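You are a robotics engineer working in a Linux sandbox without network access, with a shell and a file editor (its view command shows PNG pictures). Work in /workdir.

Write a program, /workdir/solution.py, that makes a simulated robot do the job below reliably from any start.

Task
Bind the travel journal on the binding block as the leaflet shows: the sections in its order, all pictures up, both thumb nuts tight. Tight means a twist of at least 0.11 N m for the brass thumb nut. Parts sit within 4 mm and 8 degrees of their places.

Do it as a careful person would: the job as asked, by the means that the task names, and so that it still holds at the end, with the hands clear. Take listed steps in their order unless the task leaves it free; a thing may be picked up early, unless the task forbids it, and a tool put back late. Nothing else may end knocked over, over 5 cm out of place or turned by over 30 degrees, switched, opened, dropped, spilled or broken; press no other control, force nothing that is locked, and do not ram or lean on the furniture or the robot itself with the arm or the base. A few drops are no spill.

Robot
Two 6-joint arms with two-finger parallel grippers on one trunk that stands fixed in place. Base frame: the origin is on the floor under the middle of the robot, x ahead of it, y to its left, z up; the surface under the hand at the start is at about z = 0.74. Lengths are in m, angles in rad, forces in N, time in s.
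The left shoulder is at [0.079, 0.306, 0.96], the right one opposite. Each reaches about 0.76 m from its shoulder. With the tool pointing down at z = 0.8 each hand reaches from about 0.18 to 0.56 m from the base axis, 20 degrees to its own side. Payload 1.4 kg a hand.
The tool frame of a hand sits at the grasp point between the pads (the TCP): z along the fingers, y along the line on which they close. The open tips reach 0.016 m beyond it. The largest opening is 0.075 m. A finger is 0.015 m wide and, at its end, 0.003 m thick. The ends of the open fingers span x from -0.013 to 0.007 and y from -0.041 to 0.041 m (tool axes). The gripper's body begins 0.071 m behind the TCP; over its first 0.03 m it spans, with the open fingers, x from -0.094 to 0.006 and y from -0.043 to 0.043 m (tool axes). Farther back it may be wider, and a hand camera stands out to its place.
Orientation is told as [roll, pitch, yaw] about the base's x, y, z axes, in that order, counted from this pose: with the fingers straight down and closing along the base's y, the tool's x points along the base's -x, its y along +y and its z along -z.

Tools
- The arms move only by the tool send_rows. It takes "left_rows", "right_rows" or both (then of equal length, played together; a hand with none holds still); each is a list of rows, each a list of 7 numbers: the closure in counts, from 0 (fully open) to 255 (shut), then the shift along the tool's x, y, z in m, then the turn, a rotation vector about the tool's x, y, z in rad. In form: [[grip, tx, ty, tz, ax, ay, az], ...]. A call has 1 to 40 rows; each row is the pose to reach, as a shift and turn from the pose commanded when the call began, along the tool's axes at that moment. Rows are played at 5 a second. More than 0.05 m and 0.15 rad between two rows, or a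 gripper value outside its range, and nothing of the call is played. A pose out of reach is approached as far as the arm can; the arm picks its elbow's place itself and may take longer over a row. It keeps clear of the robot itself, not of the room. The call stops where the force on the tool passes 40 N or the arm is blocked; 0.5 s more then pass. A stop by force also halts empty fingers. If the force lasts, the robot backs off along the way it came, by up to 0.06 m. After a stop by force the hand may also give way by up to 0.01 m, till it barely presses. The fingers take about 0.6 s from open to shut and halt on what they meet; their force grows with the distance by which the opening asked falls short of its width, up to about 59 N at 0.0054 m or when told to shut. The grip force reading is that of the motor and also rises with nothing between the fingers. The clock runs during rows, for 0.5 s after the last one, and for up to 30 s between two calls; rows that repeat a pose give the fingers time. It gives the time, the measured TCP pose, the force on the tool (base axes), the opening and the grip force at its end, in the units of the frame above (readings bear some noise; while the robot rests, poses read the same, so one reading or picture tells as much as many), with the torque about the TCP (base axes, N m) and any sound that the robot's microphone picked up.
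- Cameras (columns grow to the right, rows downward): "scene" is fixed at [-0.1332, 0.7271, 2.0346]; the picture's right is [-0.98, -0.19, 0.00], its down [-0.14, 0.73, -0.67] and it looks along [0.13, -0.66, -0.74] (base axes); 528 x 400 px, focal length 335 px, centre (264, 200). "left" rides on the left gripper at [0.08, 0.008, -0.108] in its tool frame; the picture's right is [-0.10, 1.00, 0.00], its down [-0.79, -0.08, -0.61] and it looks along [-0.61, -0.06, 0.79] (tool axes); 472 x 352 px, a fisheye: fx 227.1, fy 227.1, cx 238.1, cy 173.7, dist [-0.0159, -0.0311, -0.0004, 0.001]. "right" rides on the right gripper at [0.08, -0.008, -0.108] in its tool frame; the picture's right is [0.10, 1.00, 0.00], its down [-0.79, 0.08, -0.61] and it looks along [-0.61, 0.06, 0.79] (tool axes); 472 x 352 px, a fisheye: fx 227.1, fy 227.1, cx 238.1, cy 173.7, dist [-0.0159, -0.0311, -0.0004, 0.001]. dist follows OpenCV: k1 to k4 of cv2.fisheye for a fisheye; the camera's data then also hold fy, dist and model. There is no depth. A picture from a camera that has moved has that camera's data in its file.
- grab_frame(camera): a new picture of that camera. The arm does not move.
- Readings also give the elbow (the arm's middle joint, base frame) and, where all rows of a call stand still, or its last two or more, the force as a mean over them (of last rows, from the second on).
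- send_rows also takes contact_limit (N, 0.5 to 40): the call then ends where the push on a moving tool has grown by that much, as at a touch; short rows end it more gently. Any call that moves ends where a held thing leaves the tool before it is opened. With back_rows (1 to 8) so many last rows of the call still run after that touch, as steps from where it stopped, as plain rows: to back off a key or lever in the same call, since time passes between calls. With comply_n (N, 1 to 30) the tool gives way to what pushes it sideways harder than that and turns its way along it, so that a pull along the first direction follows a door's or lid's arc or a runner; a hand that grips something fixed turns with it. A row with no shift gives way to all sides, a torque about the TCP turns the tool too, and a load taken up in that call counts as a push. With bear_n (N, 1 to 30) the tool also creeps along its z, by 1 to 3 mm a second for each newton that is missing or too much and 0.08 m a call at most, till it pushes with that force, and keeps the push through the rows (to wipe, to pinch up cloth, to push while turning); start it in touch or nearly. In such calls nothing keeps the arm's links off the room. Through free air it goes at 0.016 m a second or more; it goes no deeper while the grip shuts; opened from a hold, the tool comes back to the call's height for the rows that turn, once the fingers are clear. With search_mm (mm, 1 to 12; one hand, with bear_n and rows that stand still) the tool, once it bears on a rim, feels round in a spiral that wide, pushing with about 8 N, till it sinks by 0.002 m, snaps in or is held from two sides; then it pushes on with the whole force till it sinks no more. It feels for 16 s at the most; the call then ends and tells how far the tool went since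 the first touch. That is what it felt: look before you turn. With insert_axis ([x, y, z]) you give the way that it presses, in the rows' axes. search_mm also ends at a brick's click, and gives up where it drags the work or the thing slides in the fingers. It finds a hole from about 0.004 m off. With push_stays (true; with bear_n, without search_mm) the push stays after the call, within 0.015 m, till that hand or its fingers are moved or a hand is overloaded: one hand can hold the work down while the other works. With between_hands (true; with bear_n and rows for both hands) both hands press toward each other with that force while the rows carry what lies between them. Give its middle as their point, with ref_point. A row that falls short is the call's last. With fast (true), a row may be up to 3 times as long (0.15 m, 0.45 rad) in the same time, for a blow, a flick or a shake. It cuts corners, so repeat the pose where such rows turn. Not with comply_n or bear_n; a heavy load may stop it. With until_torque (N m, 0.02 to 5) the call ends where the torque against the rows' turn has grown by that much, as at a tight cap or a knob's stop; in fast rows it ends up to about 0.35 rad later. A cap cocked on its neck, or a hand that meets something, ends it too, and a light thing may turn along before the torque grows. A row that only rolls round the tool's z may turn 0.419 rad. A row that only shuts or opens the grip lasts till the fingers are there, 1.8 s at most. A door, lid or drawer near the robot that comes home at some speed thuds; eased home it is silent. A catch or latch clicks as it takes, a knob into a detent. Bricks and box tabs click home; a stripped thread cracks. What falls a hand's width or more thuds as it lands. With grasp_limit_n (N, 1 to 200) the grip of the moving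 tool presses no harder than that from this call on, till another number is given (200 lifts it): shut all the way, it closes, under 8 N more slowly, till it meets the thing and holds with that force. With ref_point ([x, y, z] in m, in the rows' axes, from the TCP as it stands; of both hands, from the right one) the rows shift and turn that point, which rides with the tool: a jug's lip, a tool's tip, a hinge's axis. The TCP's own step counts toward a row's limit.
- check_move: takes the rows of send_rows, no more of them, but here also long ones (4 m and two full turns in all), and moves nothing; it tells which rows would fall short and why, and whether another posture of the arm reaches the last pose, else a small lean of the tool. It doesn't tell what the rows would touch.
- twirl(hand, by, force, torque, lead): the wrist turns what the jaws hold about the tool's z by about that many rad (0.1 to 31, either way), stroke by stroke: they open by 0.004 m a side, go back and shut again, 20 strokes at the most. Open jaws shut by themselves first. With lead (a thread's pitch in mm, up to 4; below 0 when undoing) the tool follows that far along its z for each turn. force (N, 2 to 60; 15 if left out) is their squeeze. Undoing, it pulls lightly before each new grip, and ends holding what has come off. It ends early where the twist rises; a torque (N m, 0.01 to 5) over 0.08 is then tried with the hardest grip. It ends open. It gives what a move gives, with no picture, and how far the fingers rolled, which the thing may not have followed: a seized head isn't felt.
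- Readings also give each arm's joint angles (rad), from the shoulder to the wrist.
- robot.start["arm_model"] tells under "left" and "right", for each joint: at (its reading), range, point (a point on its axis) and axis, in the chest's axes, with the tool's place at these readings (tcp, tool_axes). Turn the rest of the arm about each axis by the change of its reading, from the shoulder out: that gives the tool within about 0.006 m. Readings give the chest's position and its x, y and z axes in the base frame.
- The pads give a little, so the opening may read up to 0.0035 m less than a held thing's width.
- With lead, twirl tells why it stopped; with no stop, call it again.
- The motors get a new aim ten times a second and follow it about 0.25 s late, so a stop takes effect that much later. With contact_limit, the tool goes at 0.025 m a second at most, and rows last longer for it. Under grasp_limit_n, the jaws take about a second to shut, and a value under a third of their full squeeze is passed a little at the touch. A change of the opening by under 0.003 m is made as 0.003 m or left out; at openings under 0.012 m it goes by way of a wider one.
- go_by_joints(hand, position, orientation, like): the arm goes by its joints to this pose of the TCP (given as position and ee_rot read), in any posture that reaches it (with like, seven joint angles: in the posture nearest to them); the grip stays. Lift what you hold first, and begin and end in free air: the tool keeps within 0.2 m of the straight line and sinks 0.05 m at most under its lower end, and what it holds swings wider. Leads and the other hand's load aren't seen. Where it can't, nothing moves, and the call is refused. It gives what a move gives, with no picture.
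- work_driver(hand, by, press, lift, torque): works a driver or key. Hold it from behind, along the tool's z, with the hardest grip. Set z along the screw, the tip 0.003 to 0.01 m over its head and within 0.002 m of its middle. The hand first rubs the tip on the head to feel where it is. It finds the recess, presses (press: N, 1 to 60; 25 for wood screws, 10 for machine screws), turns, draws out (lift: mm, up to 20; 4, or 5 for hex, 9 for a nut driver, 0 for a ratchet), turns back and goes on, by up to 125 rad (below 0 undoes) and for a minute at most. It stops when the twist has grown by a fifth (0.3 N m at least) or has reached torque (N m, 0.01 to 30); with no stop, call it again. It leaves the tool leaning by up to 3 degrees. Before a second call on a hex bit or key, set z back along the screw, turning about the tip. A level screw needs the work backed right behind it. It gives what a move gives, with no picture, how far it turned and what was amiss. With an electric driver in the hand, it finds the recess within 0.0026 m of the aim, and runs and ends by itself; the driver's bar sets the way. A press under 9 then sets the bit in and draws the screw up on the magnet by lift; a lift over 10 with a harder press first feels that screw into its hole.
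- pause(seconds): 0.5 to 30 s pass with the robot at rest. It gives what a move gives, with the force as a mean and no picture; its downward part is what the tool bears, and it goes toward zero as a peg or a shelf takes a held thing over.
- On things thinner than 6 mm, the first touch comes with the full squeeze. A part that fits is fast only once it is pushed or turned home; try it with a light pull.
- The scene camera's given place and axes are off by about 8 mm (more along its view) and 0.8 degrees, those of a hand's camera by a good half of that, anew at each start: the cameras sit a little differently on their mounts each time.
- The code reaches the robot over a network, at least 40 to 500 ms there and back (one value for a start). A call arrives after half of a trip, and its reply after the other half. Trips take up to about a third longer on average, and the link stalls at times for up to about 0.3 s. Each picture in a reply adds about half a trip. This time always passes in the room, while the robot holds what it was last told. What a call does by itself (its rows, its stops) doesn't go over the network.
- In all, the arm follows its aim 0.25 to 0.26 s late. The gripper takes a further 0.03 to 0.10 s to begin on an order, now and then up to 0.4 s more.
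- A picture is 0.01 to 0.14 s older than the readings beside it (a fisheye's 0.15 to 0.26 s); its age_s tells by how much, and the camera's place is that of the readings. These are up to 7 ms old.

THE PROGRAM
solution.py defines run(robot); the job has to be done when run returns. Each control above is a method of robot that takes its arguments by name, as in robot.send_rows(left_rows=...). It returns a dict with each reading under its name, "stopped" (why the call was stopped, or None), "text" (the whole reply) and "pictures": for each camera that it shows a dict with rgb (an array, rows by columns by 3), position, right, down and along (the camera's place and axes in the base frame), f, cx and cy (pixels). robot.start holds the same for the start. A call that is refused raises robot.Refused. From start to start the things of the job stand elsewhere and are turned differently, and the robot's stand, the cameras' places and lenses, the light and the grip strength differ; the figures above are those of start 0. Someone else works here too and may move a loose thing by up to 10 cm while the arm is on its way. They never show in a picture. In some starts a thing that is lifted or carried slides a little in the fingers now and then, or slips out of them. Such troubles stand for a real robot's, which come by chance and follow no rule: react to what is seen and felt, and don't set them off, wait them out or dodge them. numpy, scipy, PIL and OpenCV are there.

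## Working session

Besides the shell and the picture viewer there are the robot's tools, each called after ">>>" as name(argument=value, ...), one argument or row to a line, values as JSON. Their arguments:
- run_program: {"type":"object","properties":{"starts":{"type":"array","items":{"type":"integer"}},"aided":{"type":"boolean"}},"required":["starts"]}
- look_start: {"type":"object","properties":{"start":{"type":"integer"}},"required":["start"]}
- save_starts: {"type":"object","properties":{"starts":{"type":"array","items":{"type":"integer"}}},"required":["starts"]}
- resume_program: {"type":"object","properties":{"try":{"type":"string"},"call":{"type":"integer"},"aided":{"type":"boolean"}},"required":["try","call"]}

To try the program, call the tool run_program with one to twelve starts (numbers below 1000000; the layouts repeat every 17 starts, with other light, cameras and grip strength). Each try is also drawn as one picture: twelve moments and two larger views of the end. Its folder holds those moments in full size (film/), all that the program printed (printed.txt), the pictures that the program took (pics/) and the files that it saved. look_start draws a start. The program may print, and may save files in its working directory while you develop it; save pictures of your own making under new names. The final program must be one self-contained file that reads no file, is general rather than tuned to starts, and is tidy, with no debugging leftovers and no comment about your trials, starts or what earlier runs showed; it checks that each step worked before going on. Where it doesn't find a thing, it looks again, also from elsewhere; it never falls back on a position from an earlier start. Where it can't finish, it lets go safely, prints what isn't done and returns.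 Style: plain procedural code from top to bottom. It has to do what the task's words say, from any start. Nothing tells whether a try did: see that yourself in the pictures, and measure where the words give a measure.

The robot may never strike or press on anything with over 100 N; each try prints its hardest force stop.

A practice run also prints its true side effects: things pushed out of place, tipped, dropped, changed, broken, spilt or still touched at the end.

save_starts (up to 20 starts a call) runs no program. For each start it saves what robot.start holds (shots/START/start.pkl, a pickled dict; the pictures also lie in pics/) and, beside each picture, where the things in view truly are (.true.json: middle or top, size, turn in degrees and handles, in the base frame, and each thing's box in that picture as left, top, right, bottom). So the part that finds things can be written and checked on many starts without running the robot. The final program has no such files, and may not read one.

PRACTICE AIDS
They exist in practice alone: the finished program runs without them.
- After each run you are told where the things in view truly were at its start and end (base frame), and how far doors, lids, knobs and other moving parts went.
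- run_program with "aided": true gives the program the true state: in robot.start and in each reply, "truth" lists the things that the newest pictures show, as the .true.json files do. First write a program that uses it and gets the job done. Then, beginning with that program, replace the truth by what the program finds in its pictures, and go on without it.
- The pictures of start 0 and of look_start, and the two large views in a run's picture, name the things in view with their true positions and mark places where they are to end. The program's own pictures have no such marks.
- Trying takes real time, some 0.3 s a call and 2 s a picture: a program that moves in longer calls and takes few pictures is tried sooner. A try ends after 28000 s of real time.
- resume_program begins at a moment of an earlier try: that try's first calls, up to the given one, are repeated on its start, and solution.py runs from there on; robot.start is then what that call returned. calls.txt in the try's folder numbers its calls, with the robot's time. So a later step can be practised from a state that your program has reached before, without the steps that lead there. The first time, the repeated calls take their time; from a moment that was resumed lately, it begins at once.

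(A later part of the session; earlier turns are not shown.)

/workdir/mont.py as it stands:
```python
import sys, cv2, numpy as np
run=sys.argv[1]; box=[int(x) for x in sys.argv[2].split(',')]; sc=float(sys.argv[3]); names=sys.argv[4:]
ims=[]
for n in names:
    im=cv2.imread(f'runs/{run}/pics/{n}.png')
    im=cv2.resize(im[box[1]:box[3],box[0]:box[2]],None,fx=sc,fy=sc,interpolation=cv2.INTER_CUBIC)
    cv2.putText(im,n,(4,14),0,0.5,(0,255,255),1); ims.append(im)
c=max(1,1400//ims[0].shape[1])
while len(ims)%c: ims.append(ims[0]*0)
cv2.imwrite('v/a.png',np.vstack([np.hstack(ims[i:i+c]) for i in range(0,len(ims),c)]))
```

View /workdir/v/b.png

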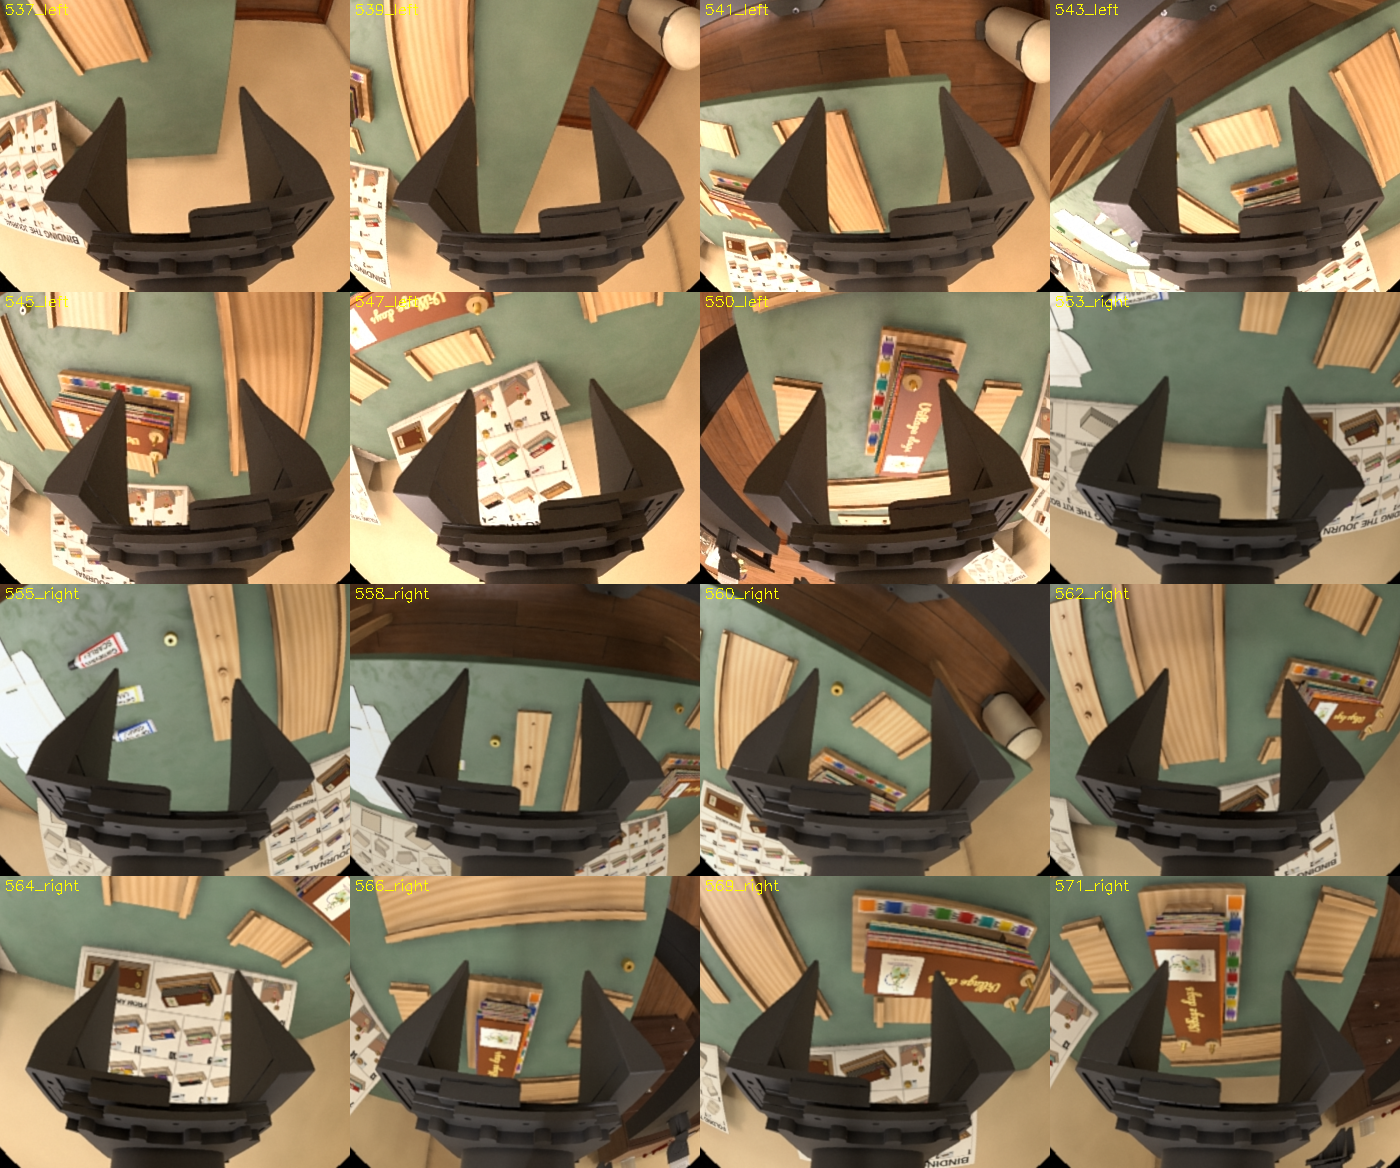

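View /workdir/v/a.png

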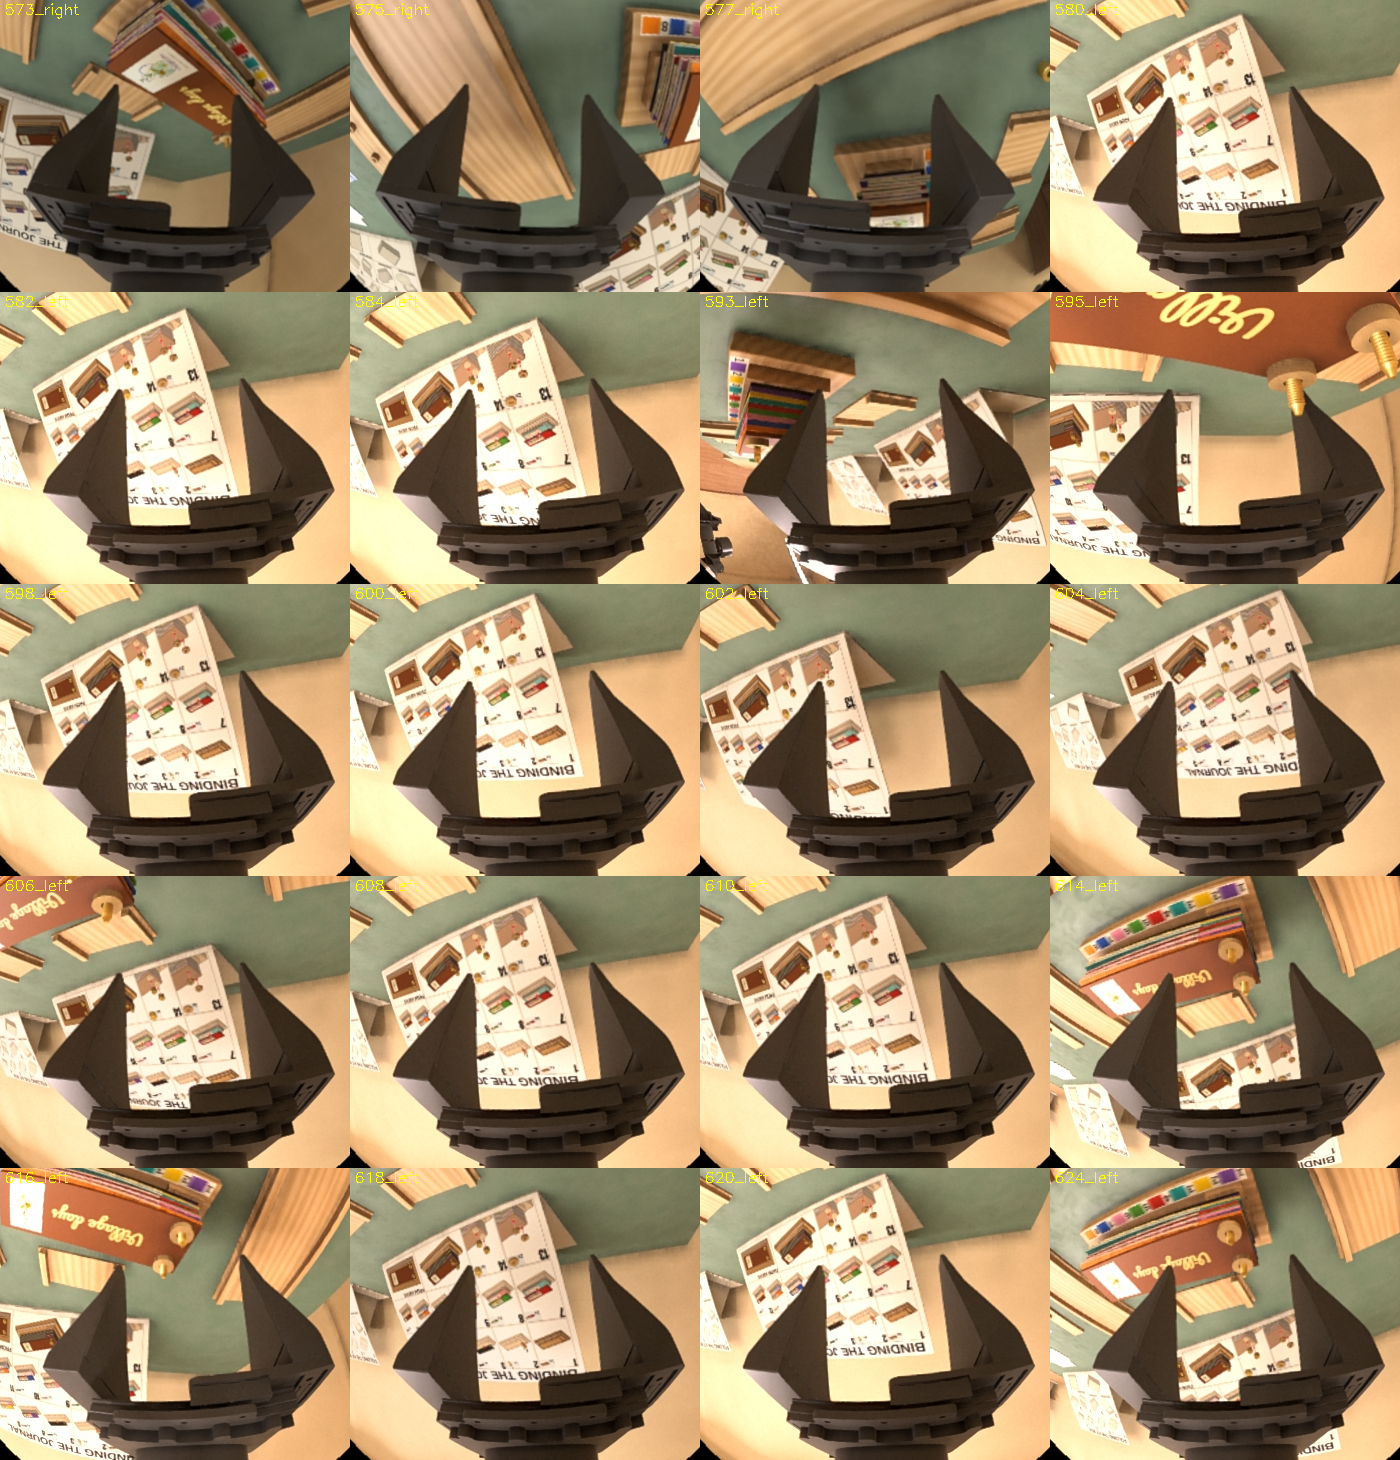

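```bash
cd /workdir && ls runs/049_start134/pics | grep png | tail -100 | head -26 | tr '\n' ' '; python mont.py 049_start134 60,30,410,322 1.0 $(ls runs/049_start134/pics | grep png | sed 's/.png//' | awk -F_ '$1>=445 && $1<=498') && cp v/a.png v/b.png; python mont.py 049_start134 60,30,410,322 1.0 $(ls runs/049_start134/pics | grep png | sed 's/.png//' | awk -F_ '$1>=626'); sed -n 370,425p runs/049_start134/calls.txt | tr '\n' ';'
```

```text
361_left.png 366_right.png 370_right.png 372_right.png 376_right.png 378_right.png 382_right.png 385_right.png 388_right.png 390_right.png 394_right.png 397_right.png 404_left.png 412_left.png 414_left.png 419_left.png 423_right.png 426_right.png 429_right.png 433_right.png 435_right.png 442_left.png 450_left.png 452_left.png 458_left.png 461_left.png 370 1008.0 s grab_frame;371 1009.4 s go_by_joints;372 1014.6 s send_rows;373 1019.3 s send_rows;374 1019.7 s grab_frame;375 1026.8 s send_rows;376 1027.2 s grab_frame;377 1029.0 s go_by_joints;378 1037.1 s send_rows;379 1037.5 s grab_frame;380 1040.7 s send_rows;381 1043.0 s send_rows;382 1045.3 s send_rows;383 1045.7 s grab_frame;384 1054.4 s send_rows;385 1054.8 s grab_frame;386 1058.0 s send_rows;387 1059.7 s send_rows;388 1062.2 s send_rows;389 1067.9 s send_rows;390 1073.8 s send_rows;391 1074.2 s grab_frame;392 1077.7 s send_rows;393 1080.8 s send_rows;394 1082.3 s send_rows;395 1083.8 s send_rows;396 1085.2 s send_rows;397 1087.5 s send_rows;398 1089.8 s send_rows;399 1090.2 s grab_frame;400 1096.1 s send_rows;401 1096.4 s grab_frame;402 1099.6 s send_rows;403 1101.1 s send_rows;404 1104.4 s send_rows;405 1106.1 s send_rows;406 1108.1 s send_rows;407 1108.5 s grab_frame;408 1109.8 s go_by_joints;409 1114.5 s send_rows;410 1114.9 s grab_frame;411 1120.8 s send_rows;412 1121.2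 s grab_frame;413 1123.3 s pause;414 1125.2 s pause;415 1129.7 s send_rows;416 1130.1 s grab_frame;417 1134.8 s send_rows;418 1135.2 s grab_frame;419 1140.5 s send_rows;420 1140.9 s grab_frame;421 1146.5 s send_rows;422 1146.9 s grab_frame;423 1152.0 s send_rows;424 1152.4 s grab_frame;425 1157.2 s pause;
```

View /workdir/v/b.png

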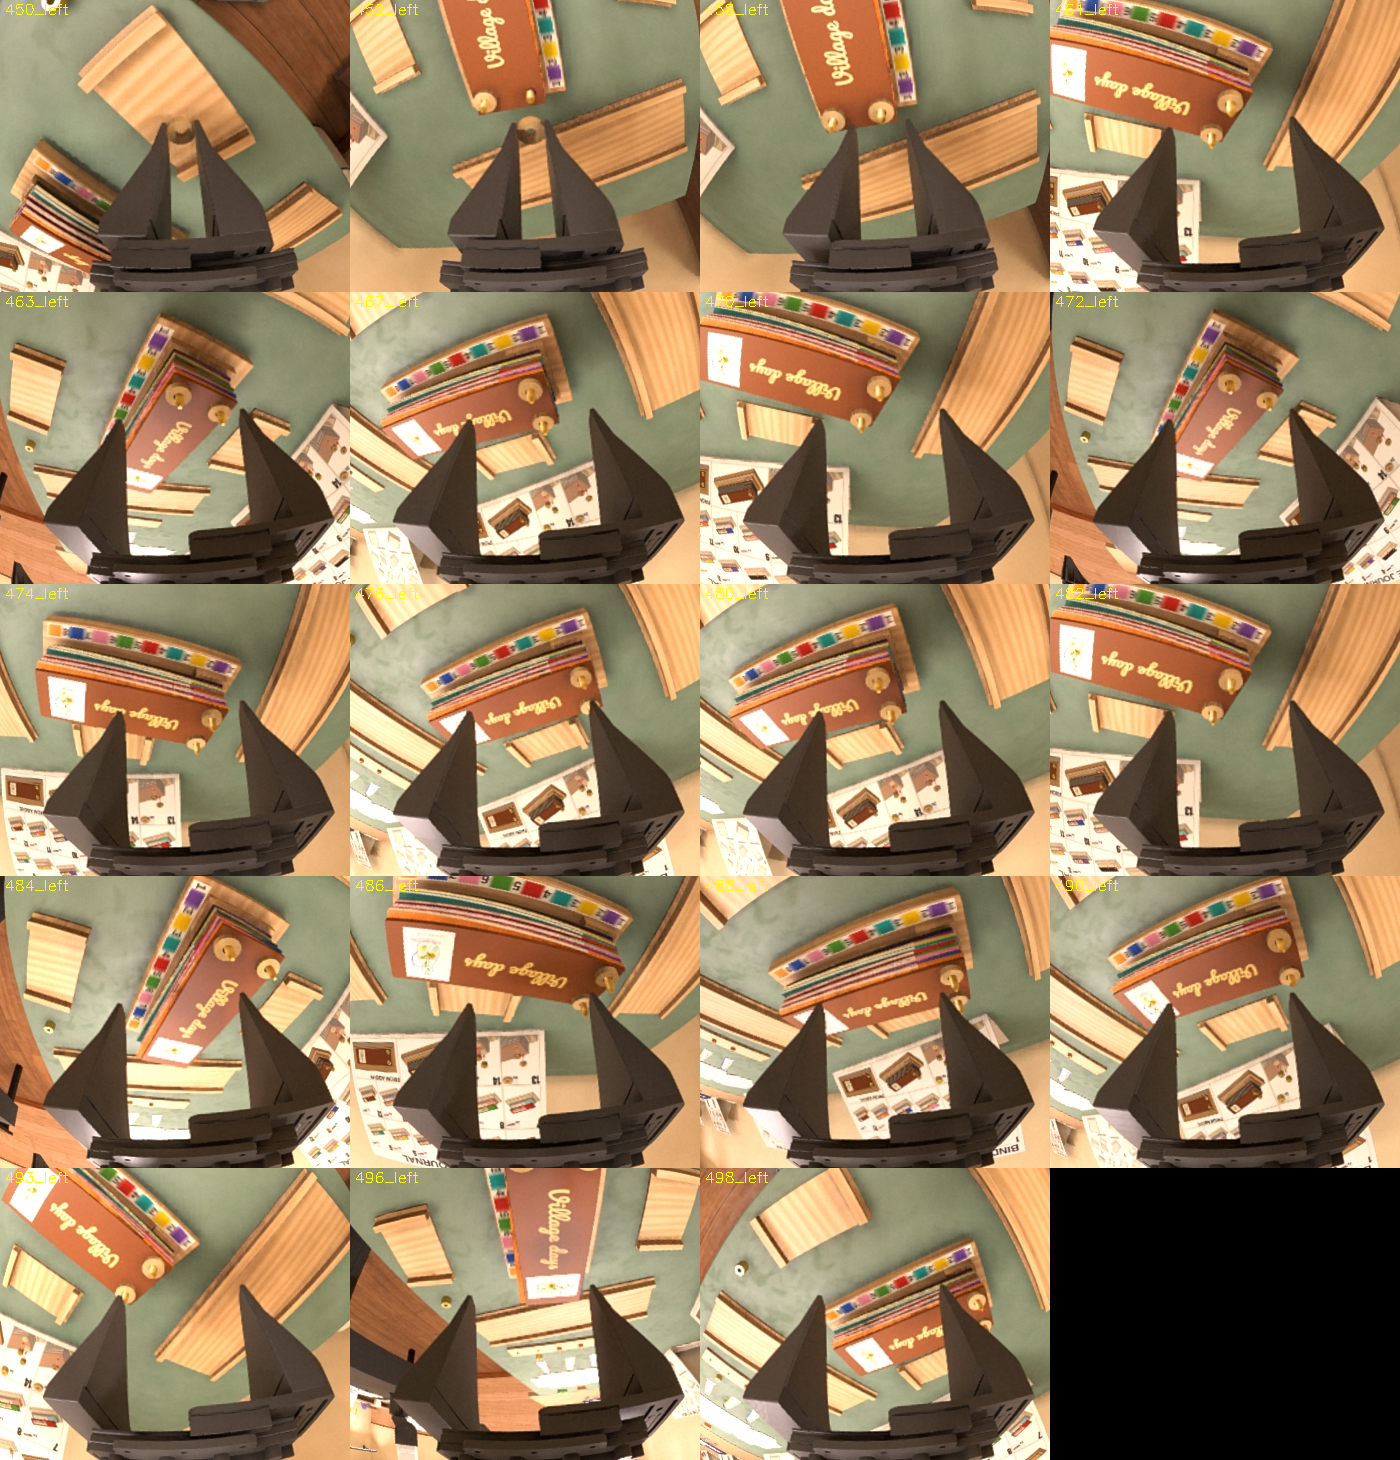

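View /workdir/v/a.png

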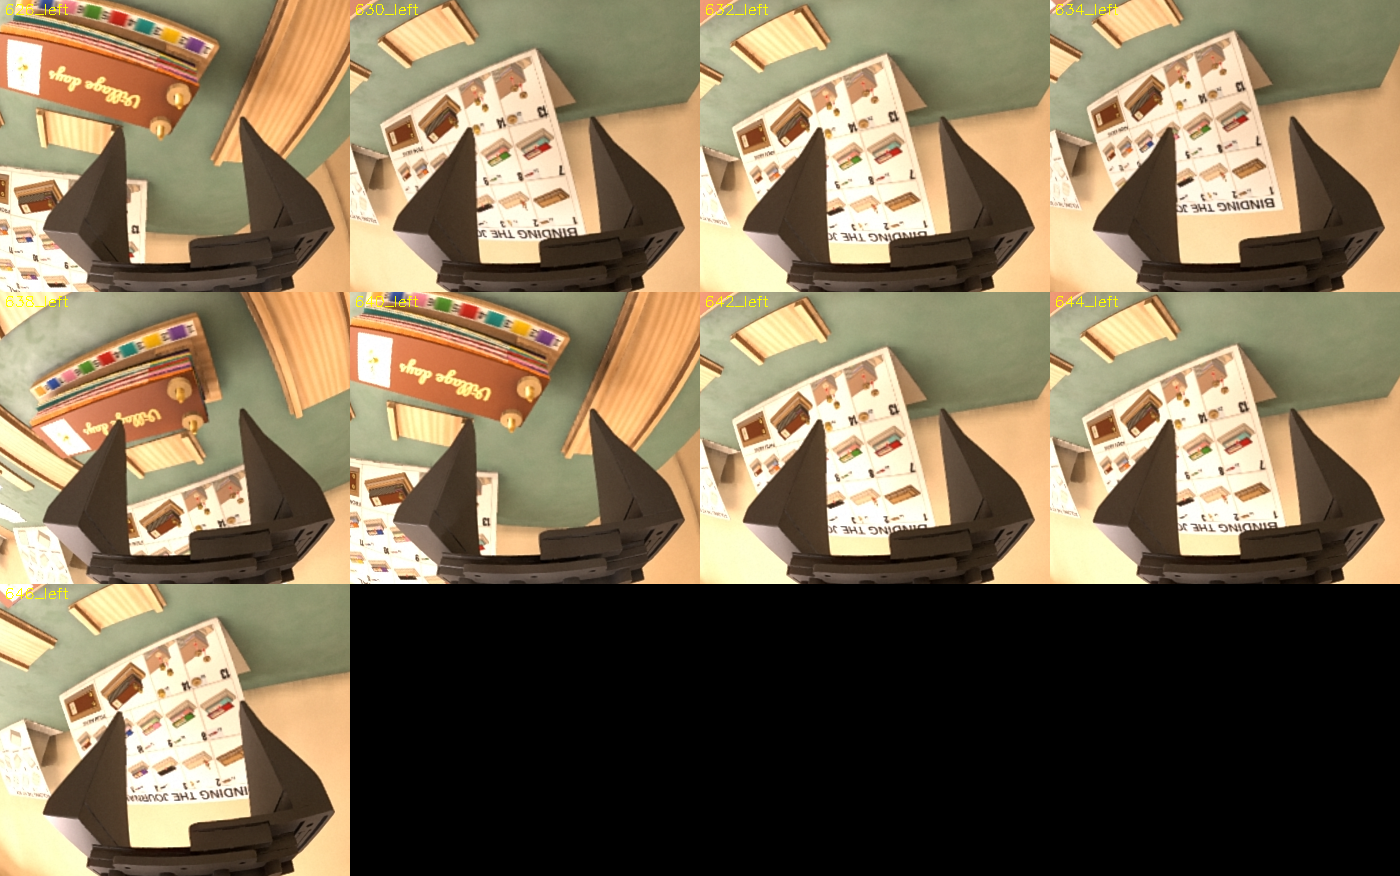

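```bash
cd /workdir && cat src/42_spotting*.py && grep -n "^def \|^[A-Z_]* =" src/20_camera*.py src/40_models*.py src/45_travel*.py src/50_survey*.py | cut -c1-170; cat runs/049_start134/pics/461_left.json; ls *.py | tr '\n' ' '
```

```text
# ---------------------------------------------------------------- spotting the small parts

TRAY_Z, BOARD_Z, PEG_Z = 0.744, 0.748, 0.756
LYING_BAR = pose((0, 0, 0.009), turn((0, np.radians(97), 0)))
LYING_RING = pose(R=turn((0, np.pi / 2, 0)))
BAR_INSIDE = np.vstack([patch(-0.005, 0.005, -0.022, 0.022, 0.01) + (0, 0, 0.003),
                        [(0, y, z) for y in (POST_Y, -POST_Y) for z in np.linspace(0.014, 0.054, 6)]])
BAR_OUTSIDE = np.vstack([border(-0.015, 0.015, -0.033, 0.033, 0.015), [(0, y, 0.068) for y in (POST_Y, -POST_Y)],
                         [(0, y, z) for y in (-0.028, 0, 0.028) for z in (0.03, 0.05)]])
STANDING = np.array([0.004, 0.004, 0.002, 0.005, 0.005, 0.08])


def is_lying(T):
    return bool(abs(T[2, 2]) < 0.7)


def step_up(x):
    return np.clip(0.5 + x, 0, 1)


def brass_share(image):
    """How surely each pixel shows brass rather than wood, paint or the table."""
    red = image[..., 0] + 0.02
    green, depth = image[..., 1] / red, (1.25 * image[..., 1] - image[..., 2]) / red
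    return (step_up((depth - 0.545) / 0.06) * step_up((0.95 - green) / 0.08) * step_up((green - 0.585) / 0.05)
            * step_up((red - 0.4) / 0.2)).astype(np.float32)


def gilding(image):
    """The picture as plain brass on grey.

    Near brass, what is yellower than its surroundings counts too: highlights and dark faces.
    """
    image, round_about = cv2.GaussianBlur(image, (0, 0), 0.6), np.ones((25, 25), np.uint8)
    red, brass = cv2.blur(image[..., 0], (7, 7)) + 0.1, cv2.blur(brass_share(image), (3, 3))
    ridge = cv2.morphologyEx(image[..., 1] - image[..., 2], cv2.MORPH_TOPHAT, round_about)
    level = np.maximum(0.095 * red, 0.45 * cv2.dilate(ridge, np.ones((7, 7), np.uint8)))
    green = image[..., 1] / (image[..., 0] + 0.02)
    share = step_up(ridge / level - 1) * step_up((1 - green) / 0.08) * step_up((green - 0.56) / 0.05)
    share *= cv2.dilate(step_up(4 * brass - 2), round_about, iterations=2)
    return (0.7 + share[..., None] * (0.9, 0.55, -0.25)).astype(np.float32)


def gilded(view):
    return Record(**{**vars(view), "image": view.gilding})


def leather_share(image):
    """How surely each pixel shows the washers' tan, which bare wood has too."""
    green, blue = (image[..., k] / (image[..., 0] + 0.02) for k in (1, 2))
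    share = step_up((green - 0.68) / 0.06) * step_up((0.92 - green) / 0.06) * step_up((0.68 - blue) / 0.1)
    return share.astype(np.float32)


def ring(radius, z, count=10):
    angles = np.arange(count) * 2 * np.pi / count
    return np.stack([radius * np.cos(angles), radius * np.sin(angles), np.full(count, z)], 1)


def blobs_of(view, material):
    """Where a picture shows a material; for each patch of it nearby, its middle pixel and its area in square mm."""
    share = cv2.GaussianBlur(material(view.image), (0, 0), 1.0) * view.clear
    _, _, stats, middles = cv2.connectedComponentsWithStats((share > 0.4).astype(np.uint8))
    away = np.linalg.norm(on_plane(view, middles[1:], BOARD_Z) - view.T[:3, 3], axis=1)
    areas = stats[1:, cv2.CC_STAT_AREA] * (1000 * away / view.lens.f) ** 2
    return share, [(pixel, area) for pixel, area, d in zip(middles[1:], areas, away) if d < 0.42 and 25 < area < 3000]


def dark_spots(view, z):
    """Places at this height where a dark spot has a brighter, warm ring all round it."""
    plan = from_above(view, z, 0.001, farthest=0.36)
    grey = cv2.GaussianBlur(plan.image.sum(-1), (0, 0), 1.0)
    steps = np.round(ring(5.5, 0, 8)[:, :2]).astype(int)
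    around = np.sort([np.roll(grey * plan.clear, step, (0, 1)) for step in steps], 0)
    warm = cv2.blur(plan.image[..., 0] - plan.image[..., 2], (11, 11)) > 0.2
    depth = (around[1] - cv2.blur(grey, (3, 3))) / (around[4] + 0.3) * warm * (around[0] > 0) * plan.clear
    peaks = np.argwhere((depth > 0.04) & (depth == cv2.dilate(depth, np.ones((9, 9), np.uint8))))
    return [plan.points[i, j] for i, j in sorted(peaks.tolist(), key=lambda at: -depth[at[0], at[1]])[:12]]


def bar_guesses(view, share, pixel):
    """The standing and the lying pose that best cover a patch of brass."""
    guesses = []
    places = on_plane(view, pixel, TABLE_Z + 0.01) + patch(-0.035, 0.035, -0.035, 0.035, 0.0035) - 0.01 * UP
    for stance, span in ((np.eye(4), np.pi), (LYING_BAR, 2 * np.pi)):
        best = []
        for yaw in np.arange(0, span, np.pi / 15):
            T = flat_pose(0, 0, 0, yaw) @ stance
            inside, outside = (sample(share, project(view, places[:, None] + apply(T, points))).mean(1)
                               for points in (BAR_INSIDE, BAR_OUTSIDE))
            score = inside - 0.6 * outside
            best.append((score.max(), shifted(T, places[score.argmax()])))
        score, T = max(best, key=lambda b: b[0])
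        guesses += [T] if score > 0.25 else []
    return guesses


def small_guesses(view, kind):
    share, blobs = blobs_of(view, leather_share if kind == "washer" else brass_share)
    if kind == "bar":
        return [T for pixel, area in blobs if area > 120 for T in bar_guesses(view, share, pixel)]
    radius, half = RING_SIZE[kind]
    middles = [on_plane(view, pixel, TABLE_Z + radius) for pixel, area in blobs if 60 * (kind == "washer") < area < 500]
    yaws = np.arange(0, np.pi, np.pi / (8 if kind == "washer" else 4))
    guesses = [pose(p - UP * half) for p in dark_spots(view, (PEG_Z if kind == "washer" else TABLE_Z) + 2 * half)]
    return guesses + [pose(p) for p in middles] + [flat_pose(*p, yaw) @ LYING_RING for p in middles for yaw in yaws]


def material_fit(view, T, kind):
    """How well the colours on and round a small part at this pose suit it, from 0 to 1."""
    def shown(points):
        pixels = project(view, apply(T, points))
        return sample(view.image, pixels)[sample(view.clear, pixels) > 0.99]

    eye = apply(inverse(T), view.T[:3, 3])
    if kind == "bar":
        inside, outside = shown(BAR_INSIDE), shown(BAR_OUTSIDE)
    else:
        radius, half = RING_SIZE[kind]
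        side = ring(radius, 0, 24)
        inside = shown(np.vstack([ring(0.69 * radius, np.copysign(half, eye[2]))]
                                 + [side[unit(side) @ unit(eye * (1, 1, 0)) > 0.6]] * (kind == "nut" or is_lying(T))))
        outside = shown(ring(2 * radius, 0))
    if len(inside) < 4 or len(outside) < 4:
        return 0.0
    if kind == "washer":
        red, green, blue = np.median(inside, 0)
        tan = step_up((green / red - 0.69) / 0.06) * step_up((0.73 - blue / red) / 0.1)
        return tan * (1 - brass_share(inside).mean())
    brass = np.maximum(brass_share(inside), 0.7 * (inside[:, 1] * GREY > 215)).mean()
    return float(np.clip(1.5 * (brass - brass_share(outside).mean()), 0, 1))


def nut_marks(view, T):
    """How well a nut at this pose explains its dark bore and its knurl, which runs along the bore."""
    def shade(pixels):
        return np.log(sample(view.image, pixels).sum(-1) + 0.1)

    eye = apply(inverse(T), view.T[:3, 3])
    side = ring(NUT_RADIUS, 0, 40)
    side = project(view, apply(T, side[unit(side) @ unit(eye * (1, 1, 0)) > 0.55, None]
                               + np.outer(np.linspace(-0.004, 0.004, 7), UP)))
    lengthwise, shown = 0.7 * unit(side[:, -1:] - side[:, :1]), sample(view.clear, side) > 0.99
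    along, across = ((np.abs(shade(side + step) - shade(side - step)) * shown).sum() + 0.01
                     for step in (lengthwise, lengthwise[..., ::-1] * (1, -1)))
    bore, face = (shade(project(view, apply(T, ring(radius, np.copysign(NUT_HEIGHT / 2, eye[2])))))
                  for radius in (0.0013, 0.005))
    return (across - along) / (across + along) + np.clip(np.median(face) - bore.mean(), 0, 1)


def fit_small(view, T, kind, spread=None):
    """Fits a small part's outline; its merit, from 0 to 1, counts edges and colours."""
    if spread is None:
        spread = np.r_[STANDING[:5], 0.3] if is_lying(T) and kind != "bar" else STANDING
    scale, fits = view.lens.f / np.linalg.norm(T[:3, 3] - view.T[:3, 3]), []
    for shown in [view] + [gilded(view)] * (kind == "bar" and bool(lean_of(T) > 0.25)):
        fit = fit_outline(shown, T, outline_of(kind), spread, (max(0.004 * scale, 3), max(0.0025 * scale, 2.5), 2, 2))
        fit.merit = fit.support * material_fit(shown, fit.T, kind) * min(fit.seen / 0.8, 1) if fit.count else 0.0
        fits.append(fit)
    return max(fits, key=lambda fit: fit.merit)


def spot_small(view, kind):
    """All that looks like a bar, a nut or a washer in a picture, the likeliest first."""
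    found = []
    for fit in sorted((fit_small(view, T, kind) for T in small_guesses(view, kind)), key=lambda fit: -fit.merit):
        if fit.merit > 0.3 and all(distance(fit.T, other.T) > 0.012 for other in found):
            found.append(fit)
    return found


def slid_to(view, T, z):
    """The pose moved along the line of sight to this height."""
    ray = T[:3, 3] - view.T[:3, 3]
    return shifted(T, ray * (z - T[2, 3]) / ray[2])


def table_height(T, kind):
    """The height of a small part's frame when it rests on the table in this stance."""
    lying, standing = (LYING_BAR[2, 3], 0) if kind == "bar" else RING_SIZE[kind]
    return TABLE_Z + (lying if is_lying(T) else standing)


def agreed_places(sightings, kind):
    """Poses at which the lines of sight of several views meet, each with its weight, the weightiest first."""
    places = []
    while sightings and len(places) < 5:
        eyes = np.array([view.T[:3, 3] for view, _ in sightings])
        rays = unit(np.array([fit.T[:3, 3] for _, fit in sightings]) - eyes)
        merits = np.array([fit.merit ** 3 * (0.5 if kind == "washer" and is_lying(fit.T) else 1)
                           for _, fit in sightings])
        options = []
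        for (view, fit), merit in zip(sightings, merits):
            for rise in np.arange(0, 0.075, 0.001):
                T = slid_to(view, fit.T, table_height(fit.T, kind) + rise)
                misses = np.linalg.norm(np.cross(T[:3, 3] - eyes, rays), axis=1)
                weight = merits @ np.exp(-0.5 * (misses / 0.002) ** 2) * (1 - 3 * rise) + 0.3 * merit
                options.append(Record(T=T, weight=weight, misses=misses))
        places.append(max(options, key=lambda option: option.weight))
        sightings = [s for s, miss in zip(sightings, places[-1].misses) if miss > 0.008]
    return places


def brass_crossings(views):
    """Points at which the lines of sight to large patches of brass meet; those seen most often come first."""
    lines = [(view.T[:3, 3], view.T[:3, :3] @ rays_of(view.lens, pixel)) for view in views
             for pixel, area in blobs_of(view, brass_share)[1] + blobs_of(gilded(view), brass_share)[1] if area > 200]
    points = [eye + ray * (z - eye[2]) / ray[2] for eye, ray in lines if ray[2] < -0.3
              for z in TABLE_Z + np.arange(0, 0.1, 0.003)]
    weights = [sum(np.exp(-0.5 * (np.linalg.norm(np.cross(point - eye, ray)) / 0.006) ** 2) for eye, ray in lines)
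               for point in points]
    crossings = []
    for k in np.argsort(weights)[::-1]:
        if weights[k] > 2.5 and all(np.linalg.norm(points[k] - other) > 0.05 for other in crossings):
            crossings.append(points[k])
    return crossings


def tumbled_bar(views, middle):
    """The pose, at whatever slant, at which a bar round this point suits the views best, with its merit."""
    views = sorted(views, key=lambda view: np.linalg.norm(view.T[:3, 3] - middle)
                   - sample(view.clear, project(view, middle)))[:4]
    shares = [np.where(view.clear > 0, brass_share(view.gilding), np.float32(0.3)) for view in views]
    centre, chance = pose(0.018 * UP), np.random.default_rng(0)
    poses = np.array([pose(middle, R) for R in Rotation.random(600, random_state=0).as_matrix()])
    for shift, swing, kept in ((18, 0, 300), (8, 20, 120), (4, 20, 60), (3, 20, 40), (2, 12, 30), (2, 12, 20),
                               (1, 6, 12), (1, 4, 6)):
        steps = chance.normal(size=(100, 6)) * np.repeat((shift / 1000, swing / 100), 3) * (np.arange(100) > 0)[:, None]
        poses, cover = poses[:, None] @ np.array([nudged(np.eye(4), step) for step in steps]), 0
        for view, share in zip(views, shares):
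            soft = cv2.GaussianBlur(share, (0, 0), 1.2 + 0.6 * min(shift, 6))
            inside, outside = (sample(soft, project(view, apply(poses @ inverse(centre), points))).mean(-1)
                               for points in (BAR_INSIDE, BAR_OUTSIDE))
            cover = cover + inside - 0.6 * outside
        best = np.argsort(-cover.max(1))[:kept]
        poses = poses[best, cover.argmax(1)[best]]
    return max((fit_in_views(views, T @ inverse(centre), "bar") for T in poses), key=lambda option: option.merit)


def fit_in_views(views, T, kind):
    """Fits a small part's pose to several views at once; its merit is the mean of the better views."""
    spread = np.repeat((0.002, 0.06), 3)
    for _ in range(3):
        fits = [fit_small(view, T, kind, spread) for view in views]
        weights = [fit.merit ** 2 * fit.info @ np.linalg.inv(np.eye(6) + 2 * POSE_NOISE @ fit.info) for fit in fits]
        pull = sum(weight @ difference(fit.T, T) for weight, fit in zip(weights, fits))
        T = nudged(T, np.linalg.solve(sum(weights) + np.diag(spread ** -2.0), pull))
    merits = sorted(fit_small(view, T, kind).merit for view in views)
    return Record(T=T, merit=np.mean(merits[-3:]))
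src/20_camera.py:5:GREY = 110.0
src/20_camera.py:8:def make_lens(picture):
src/20_camera.py:13:def balanced(image, gains):
src/20_camera.py:18:def distortion(lens, angle):
src/20_camera.py:23:def pixels_of(lens, points):
src/20_camera.py:30:def rays_of(lens, pixels):
src/20_camera.py:40:def project(view, points):
src/20_camera.py:44:def on_plane(view, pixels, z):
src/20_camera.py:50:def sample(image, pixels):
src/20_camera.py:61:FINGER_OUTLINE = 1e-3 * np.array([(6.3, 17.6, -37.9), (5.75, 7.4, -12.4), (5.4, 2.55, 15.9), (4.55, 0.3, 16.0),
src/20_camera.py:63:FINGER_ROOT = 1e-3 * np.array([(-70, 3, -58), (6, 0, -66), (6, 27, -64), (6, 24, -50)])
src/20_camera.py:64:TIP_DEPTH = 0.016
src/20_camera.py:65:GRIPPER_FRONT = 1e-3 * np.array([(6, y, -60) for y in np.linspace(-64, 64, 9)])
src/20_camera.py:68:def clear_mask(lens, mount, opening):
src/20_camera.py:87:def without(view, corners):
src/20_camera.py:101:def line_edge(a, b, outward, like, spacing=0.004, sigma=0.35):
src/20_camera.py:110:def arc_edge(centre, radius, angles, sense, like, sigma=0.35):
src/20_camera.py:117:def find_edges(view, T, edges, reach):
src/20_camera.py:151:def edge_errors(view, T, found):
src/20_camera.py:159:def fit_outline(view, T, outline, spread, reaches=(6, 4, 2.5, 2)):
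src/20_camera.py:188:def worth(fit):
src/20_camera.py:192:def fit_flat(view, T, outline, spread, reaches=(8, 5, 3, 2, 2)):
src/20_camera.py:200:def like_paint(colour, dimmest=0.6, brightest=1.55, spread=0.09, sheens=(0,)):
src/20_camera.py:214:def highest(level):
src/20_camera.py:220:def like_any(values):
src/20_camera.py:224:def like_darker(values):
src/20_camera.py:228:def like_brighter(values):
src/20_camera.py:232:def brassiness(values):
src/20_camera.py:236:def like_brass(values):
src/20_camera.py:240:def like_shiny(values):
src/20_camera.py:245:def finger_edges(opening):
src/20_camera.py:256:def find_mount(view, nominal, opening):
src/20_camera.py:269:WORK_AREA = np.array([[0.12, -0.66], [0.86, 0.66]])
src/20_camera.py:272:def patch(u0, u1, v0, v1, step=0.008):
src/20_camera.py:278:def border(u0, u1, v0, v1, step=0.012):
src/20_camera.py:283:def from_above(view, z, cell, area=WORK_AREA, farthest=0.5):
src/20_camera.py:296:def match_pattern(plan, marks, yaws, count=2, stride=2):
src/40_models.py:6:SECTION_PAINTS = {"purple": (150, 97, 180), "yellow": (250, 202, 46), "teal": (53, 161, 152), "red": (232, 66, 54),
src/40_models.py:8:PAINTS = dict(SECTION_PAINTS, back=(66, 58, 53), front=(148, 82, 42))
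src/40_models.py:9:LIKE = {name: like_paint(np.array(colour), spread=0.08) for name, colour in PAINTS.items()}
src/40_models.py:10:MATT_PAINTS = dict(PAINTS, pink=(255, 143, 160), orange=(255, 127, 32))
src/40_models.py:11:LIKE_NEAR = {name: like_paint(np.array(colour), 0.3, 1.6, 0.08, (0, 45, 70)) if name in SECTION_PAINTS else
src/40_models.py:14:LIKE_WOOD = like_paint(np.array((225, 172, 113)), 0.62, 1.4, 0.07)
src/40_models.py:15:LIKE_PAPER = like_paint(np.array((250, 236, 205)), 0.7, 1.4, 0.12)
src/40_models.py:18:PLATE_HALF = np.array([0.085, 0.0279])
src/40_models.py:19:HOLES = np.array([(-0.073, 0.018, 0), (-0.073, -0.018, 0)])
src/40_models.py:20:NEAR_SIGHT = 0.16  # within this distance the paper in a section's side shows apart from its paint
src/40_models.py:21:PICTURES = dict({name: (-0.0225, 0.0783, -0.0203, 0.0203) for name in SECTION_PAINTS},
src/40_models.py:25:def thickness(name):
src/40_models.py:29:def box_edges(u0, u1, v0, v1, z, sense, like, sigma=0.35, trim=0.002):
src/40_models.py:37:def plate_outline(name, holes=True):
src/40_models.py:59:def plate_marks(name):
src/40_models.py:72:POCKET = pose((-0.073, 0, -0.004))
src/40_models.py:73:POCKET_HALF = np.array([0.0099, 0.028])
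src/40_models.py:74:SWATCHES = np.array([(-0.0801 + 0.02405 * k, -0.0407, BLOCK_BASE + 0.0004) for k in range(8)])
src/40_models.py:77:def facing(edges, eye, least):
src/40_models.py:82:def block_outline(bare):
src/40_models.py:97:def block_marks():
src/40_models.py:109:RING_SIZE = {"nut": (NUT_RADIUS, NUT_HEIGHT / 2), "washer": (WASHER_RADIUS, WASHER_HEIGHT / 2)}
src/40_models.py:112:def box_corners(low, high):
src/40_models.py:116:def rod_edges(centre, radius, z0, z1, eye, like, sigma=0.35):
src/40_models.py:123:def arc_toward(eye, count, span):
src/40_models.py:127:def post_edges(eye, lowest):
src/40_models.py:138:def behind_base(eye, point):
src/40_models.py:143:def bar_outline(eye):
src/40_models.py:155:def nut_outline(eye):
src/40_models.py:165:def washer_outline(eye):
src/40_models.py:174:def kind_of(name):
src/40_models.py:178:def outline_of(name):
src/40_models.py:185:def boxes_of(name):
src/40_models.py:199:def corners_of(name):
src/40_models.py:203:def paint_misses(colour):
src/40_models.py:212:def colour_at(view, points):
src/40_models.py:219:def has_paint(view, T, name):
src/40_models.py:225:def spot_flat(view, name, z, spread):
src/45_travel.py:5:TRAVEL_Z = 0.855
src/45_travel.py:8:def along_lines(corners, step):
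src/45_travel.py:13:FINGER_HEEL = 1e-3 * np.array([(-53, 26, -54), (6, 26, -54)])
src/45_travel.py:14:FINGER_HULL = along_lines(np.vstack([FINGER_OUTLINE, FINGER_ROOT, FINGER_OUTLINE[:1], FINGER_OUTLINE[-1:],
src/45_travel.py:16:BODY_HULL = np.vstack([patch(-0.1, 0.006, -0.044, 0.044, 0.015) + (0, 0, -0.069),
src/45_travel.py:19:BODY_CORNERS = np.array([(x, side * y, z) for side in (1, -1)
src/45_travel.py:23:def hand_points(opening):
src/45_travel.py:29:def load_points(arm):
src/45_travel.py:34:def within_reach(arm, T):
src/45_travel.py:47:def raised(arm, T):
src/45_travel.py:52:def travel(job, arm, goal, rest=2):
src/45_travel.py:73:def hand_pose(x, y, z, yaw=0.0, pitch=0.0, roll=0.0):
src/45_travel.py:78:def park(job, arm):
src/45_travel.py:83:def hand_turn(yaw, tilt, roll=0.0):
src/45_travel.py:88:def bearing(arm, point):
src/45_travel.py:96:TABLE_CELL = 0.003
src/45_travel.py:97:TABLE_LINES = [np.arange(low, high, TABLE_CELL) for low, high in WORK_AREA.T]
src/45_travel.py:98:TABLE_POINTS = np.stack(np.meshgrid(*TABLE_LINES, [TABLE_Z], indexing="ij"), -1)[:, :, 0]
src/45_travel.py:99:TABLE_PAINT = np.array([106, 114, 89.5])
src/45_travel.py:100:LIKE_TABLE = like_paint(TABLE_PAINT, 0.5, 1.5, 0.05)
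src/45_travel.py:103:def rest_boxes(name):
src/45_travel.py:110:def obstacles(job, ignore=(), rests=True):
src/45_travel.py:118:def clearance(boxes, points):
src/45_travel.py:125:def hand_fits(boxes, T, gap, spare=0.0):
src/45_travel.py:134:def note_bare_table(job, view):
src/45_travel.py:146:def is_bare(job, points):
src/45_travel.py:153:def look_at(job, point, away, swing=0.0):
src/50_survey.py:5:FLAT_THINGS = ["block"] + list(PAINTS)
src/50_survey.py:7:ROUGH = np.array([0.01, 0.01, 0.01, 0.05, 0.05, 0.1])
src/50_survey.py:8:CLOSE = np.array([0.004, 0.004, 0.002, 0.01, 0.01, 0.03])
src/50_survey.py:9:LEVEL = np.array([0.004, 0.004, 0.001, 0.005, 0.005, 0.05])
src/50_survey.py:12:def learn_mount(job, arm):
src/50_survey.py:25:def survey_poses(hand):
src/50_survey.py:33:def thing_at(T, level=False, sure=True):
src/50_survey.py:38:def top_height(name):
src/50_survey.py:42:def levelled(T, z):
src/50_survey.py:46:def same_place(A, B):
src/50_survey.py:50:def evidence(sightings):
src/50_survey.py:54:def sightings_at(views, name, T):
src/50_survey.py:61:def calibrate_roughly(job, views):
src/50_survey.py:76:def place_flat_things(job, views):
src/50_survey.py:94:def balance_colours(arm, views):
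src/50_survey.py:107:def survey_views(job, offset=(0, 0, 0)):
src/50_survey.py:120:def past_load(view):
src/50_survey.py:126:def past_things(job, view, names):
src/50_survey.py:138:def small_places(job, views, kind, hidden):
src/50_survey.py:144:def read_order(job, views):
src/50_survey.py:160:def survey(job):
src/50_survey.py:186:def new_job(robot):
{"position": [0.4105, 0.0885, 0.9412], "right": [-0.2418, 0.9701, 0.0201], "down": [0.6371, 0.1431, 0.7575], "along": [0.732, 0.1959, -0.6526], "f": 227.1, "cx": 238.1, "cy": 173.7, "fy": 227.1, "dist": [-0.0159, -0.0311, -0.0004, 0.001], "model": "fisheye", "age_s": 0.25}a.py ba.py build.py bv.py bv2.py bv3.py cj.py crop.py data.py dev.py dry.py dry2.py dv.py e1.py e10.py e11.py e12.py e13.py e14.py e15.py e16.py e17.py e18.py e2.py e3.py e30.py e4.py e40.py e41.py e42.py e43.py e44.py e45.py e46.py e47.py e48.py e49.py e5.py e50.py e51.py e52.py e53.py e54.py e55.py e56.py e57.py e58.py e59.py e6.py e7.py e8.py e9.py ed.py ev.py ev2.py fb.py fb2.py fb3.py fingercal.py fingercal2.py fr.py harness.py hd.py keep.py keep2.py kin.py l4.py l4b.py lay.py lg.py lint.py mk72.py mksurv.py mont.py nb.py oor.py ov.py pl.py pl2.py pl3.py pl4.py qs.py solution.py solution_final_049.py sv.py t1.py t2.py t3.py t30.py t31.py t32.py t33.py t34.py t35.py t36.py t4.py t40.py t41.py t42.py t43.py t44.py t45.py t46.py t47.py t48.py t49.py t5.py t50.py t51.py t52.py t53.py t54.py t55.py t56.py t6.py t60.py t61.py t62.py t63.py t64.py t65.py t66.py t67.py t68.py t69.py t7.py t70.py t71.py t72.py t73.py t74.py t75.py t76.py t77.py t78.py t79.py t8.py t80.py t81.py t82.py t83.py t84.py t85.py t86.py t9.py t90.py t91.py t92.py tips.py truth.py tt.py vis.py wrap.py x1.py x2.py x_bar.py 
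```

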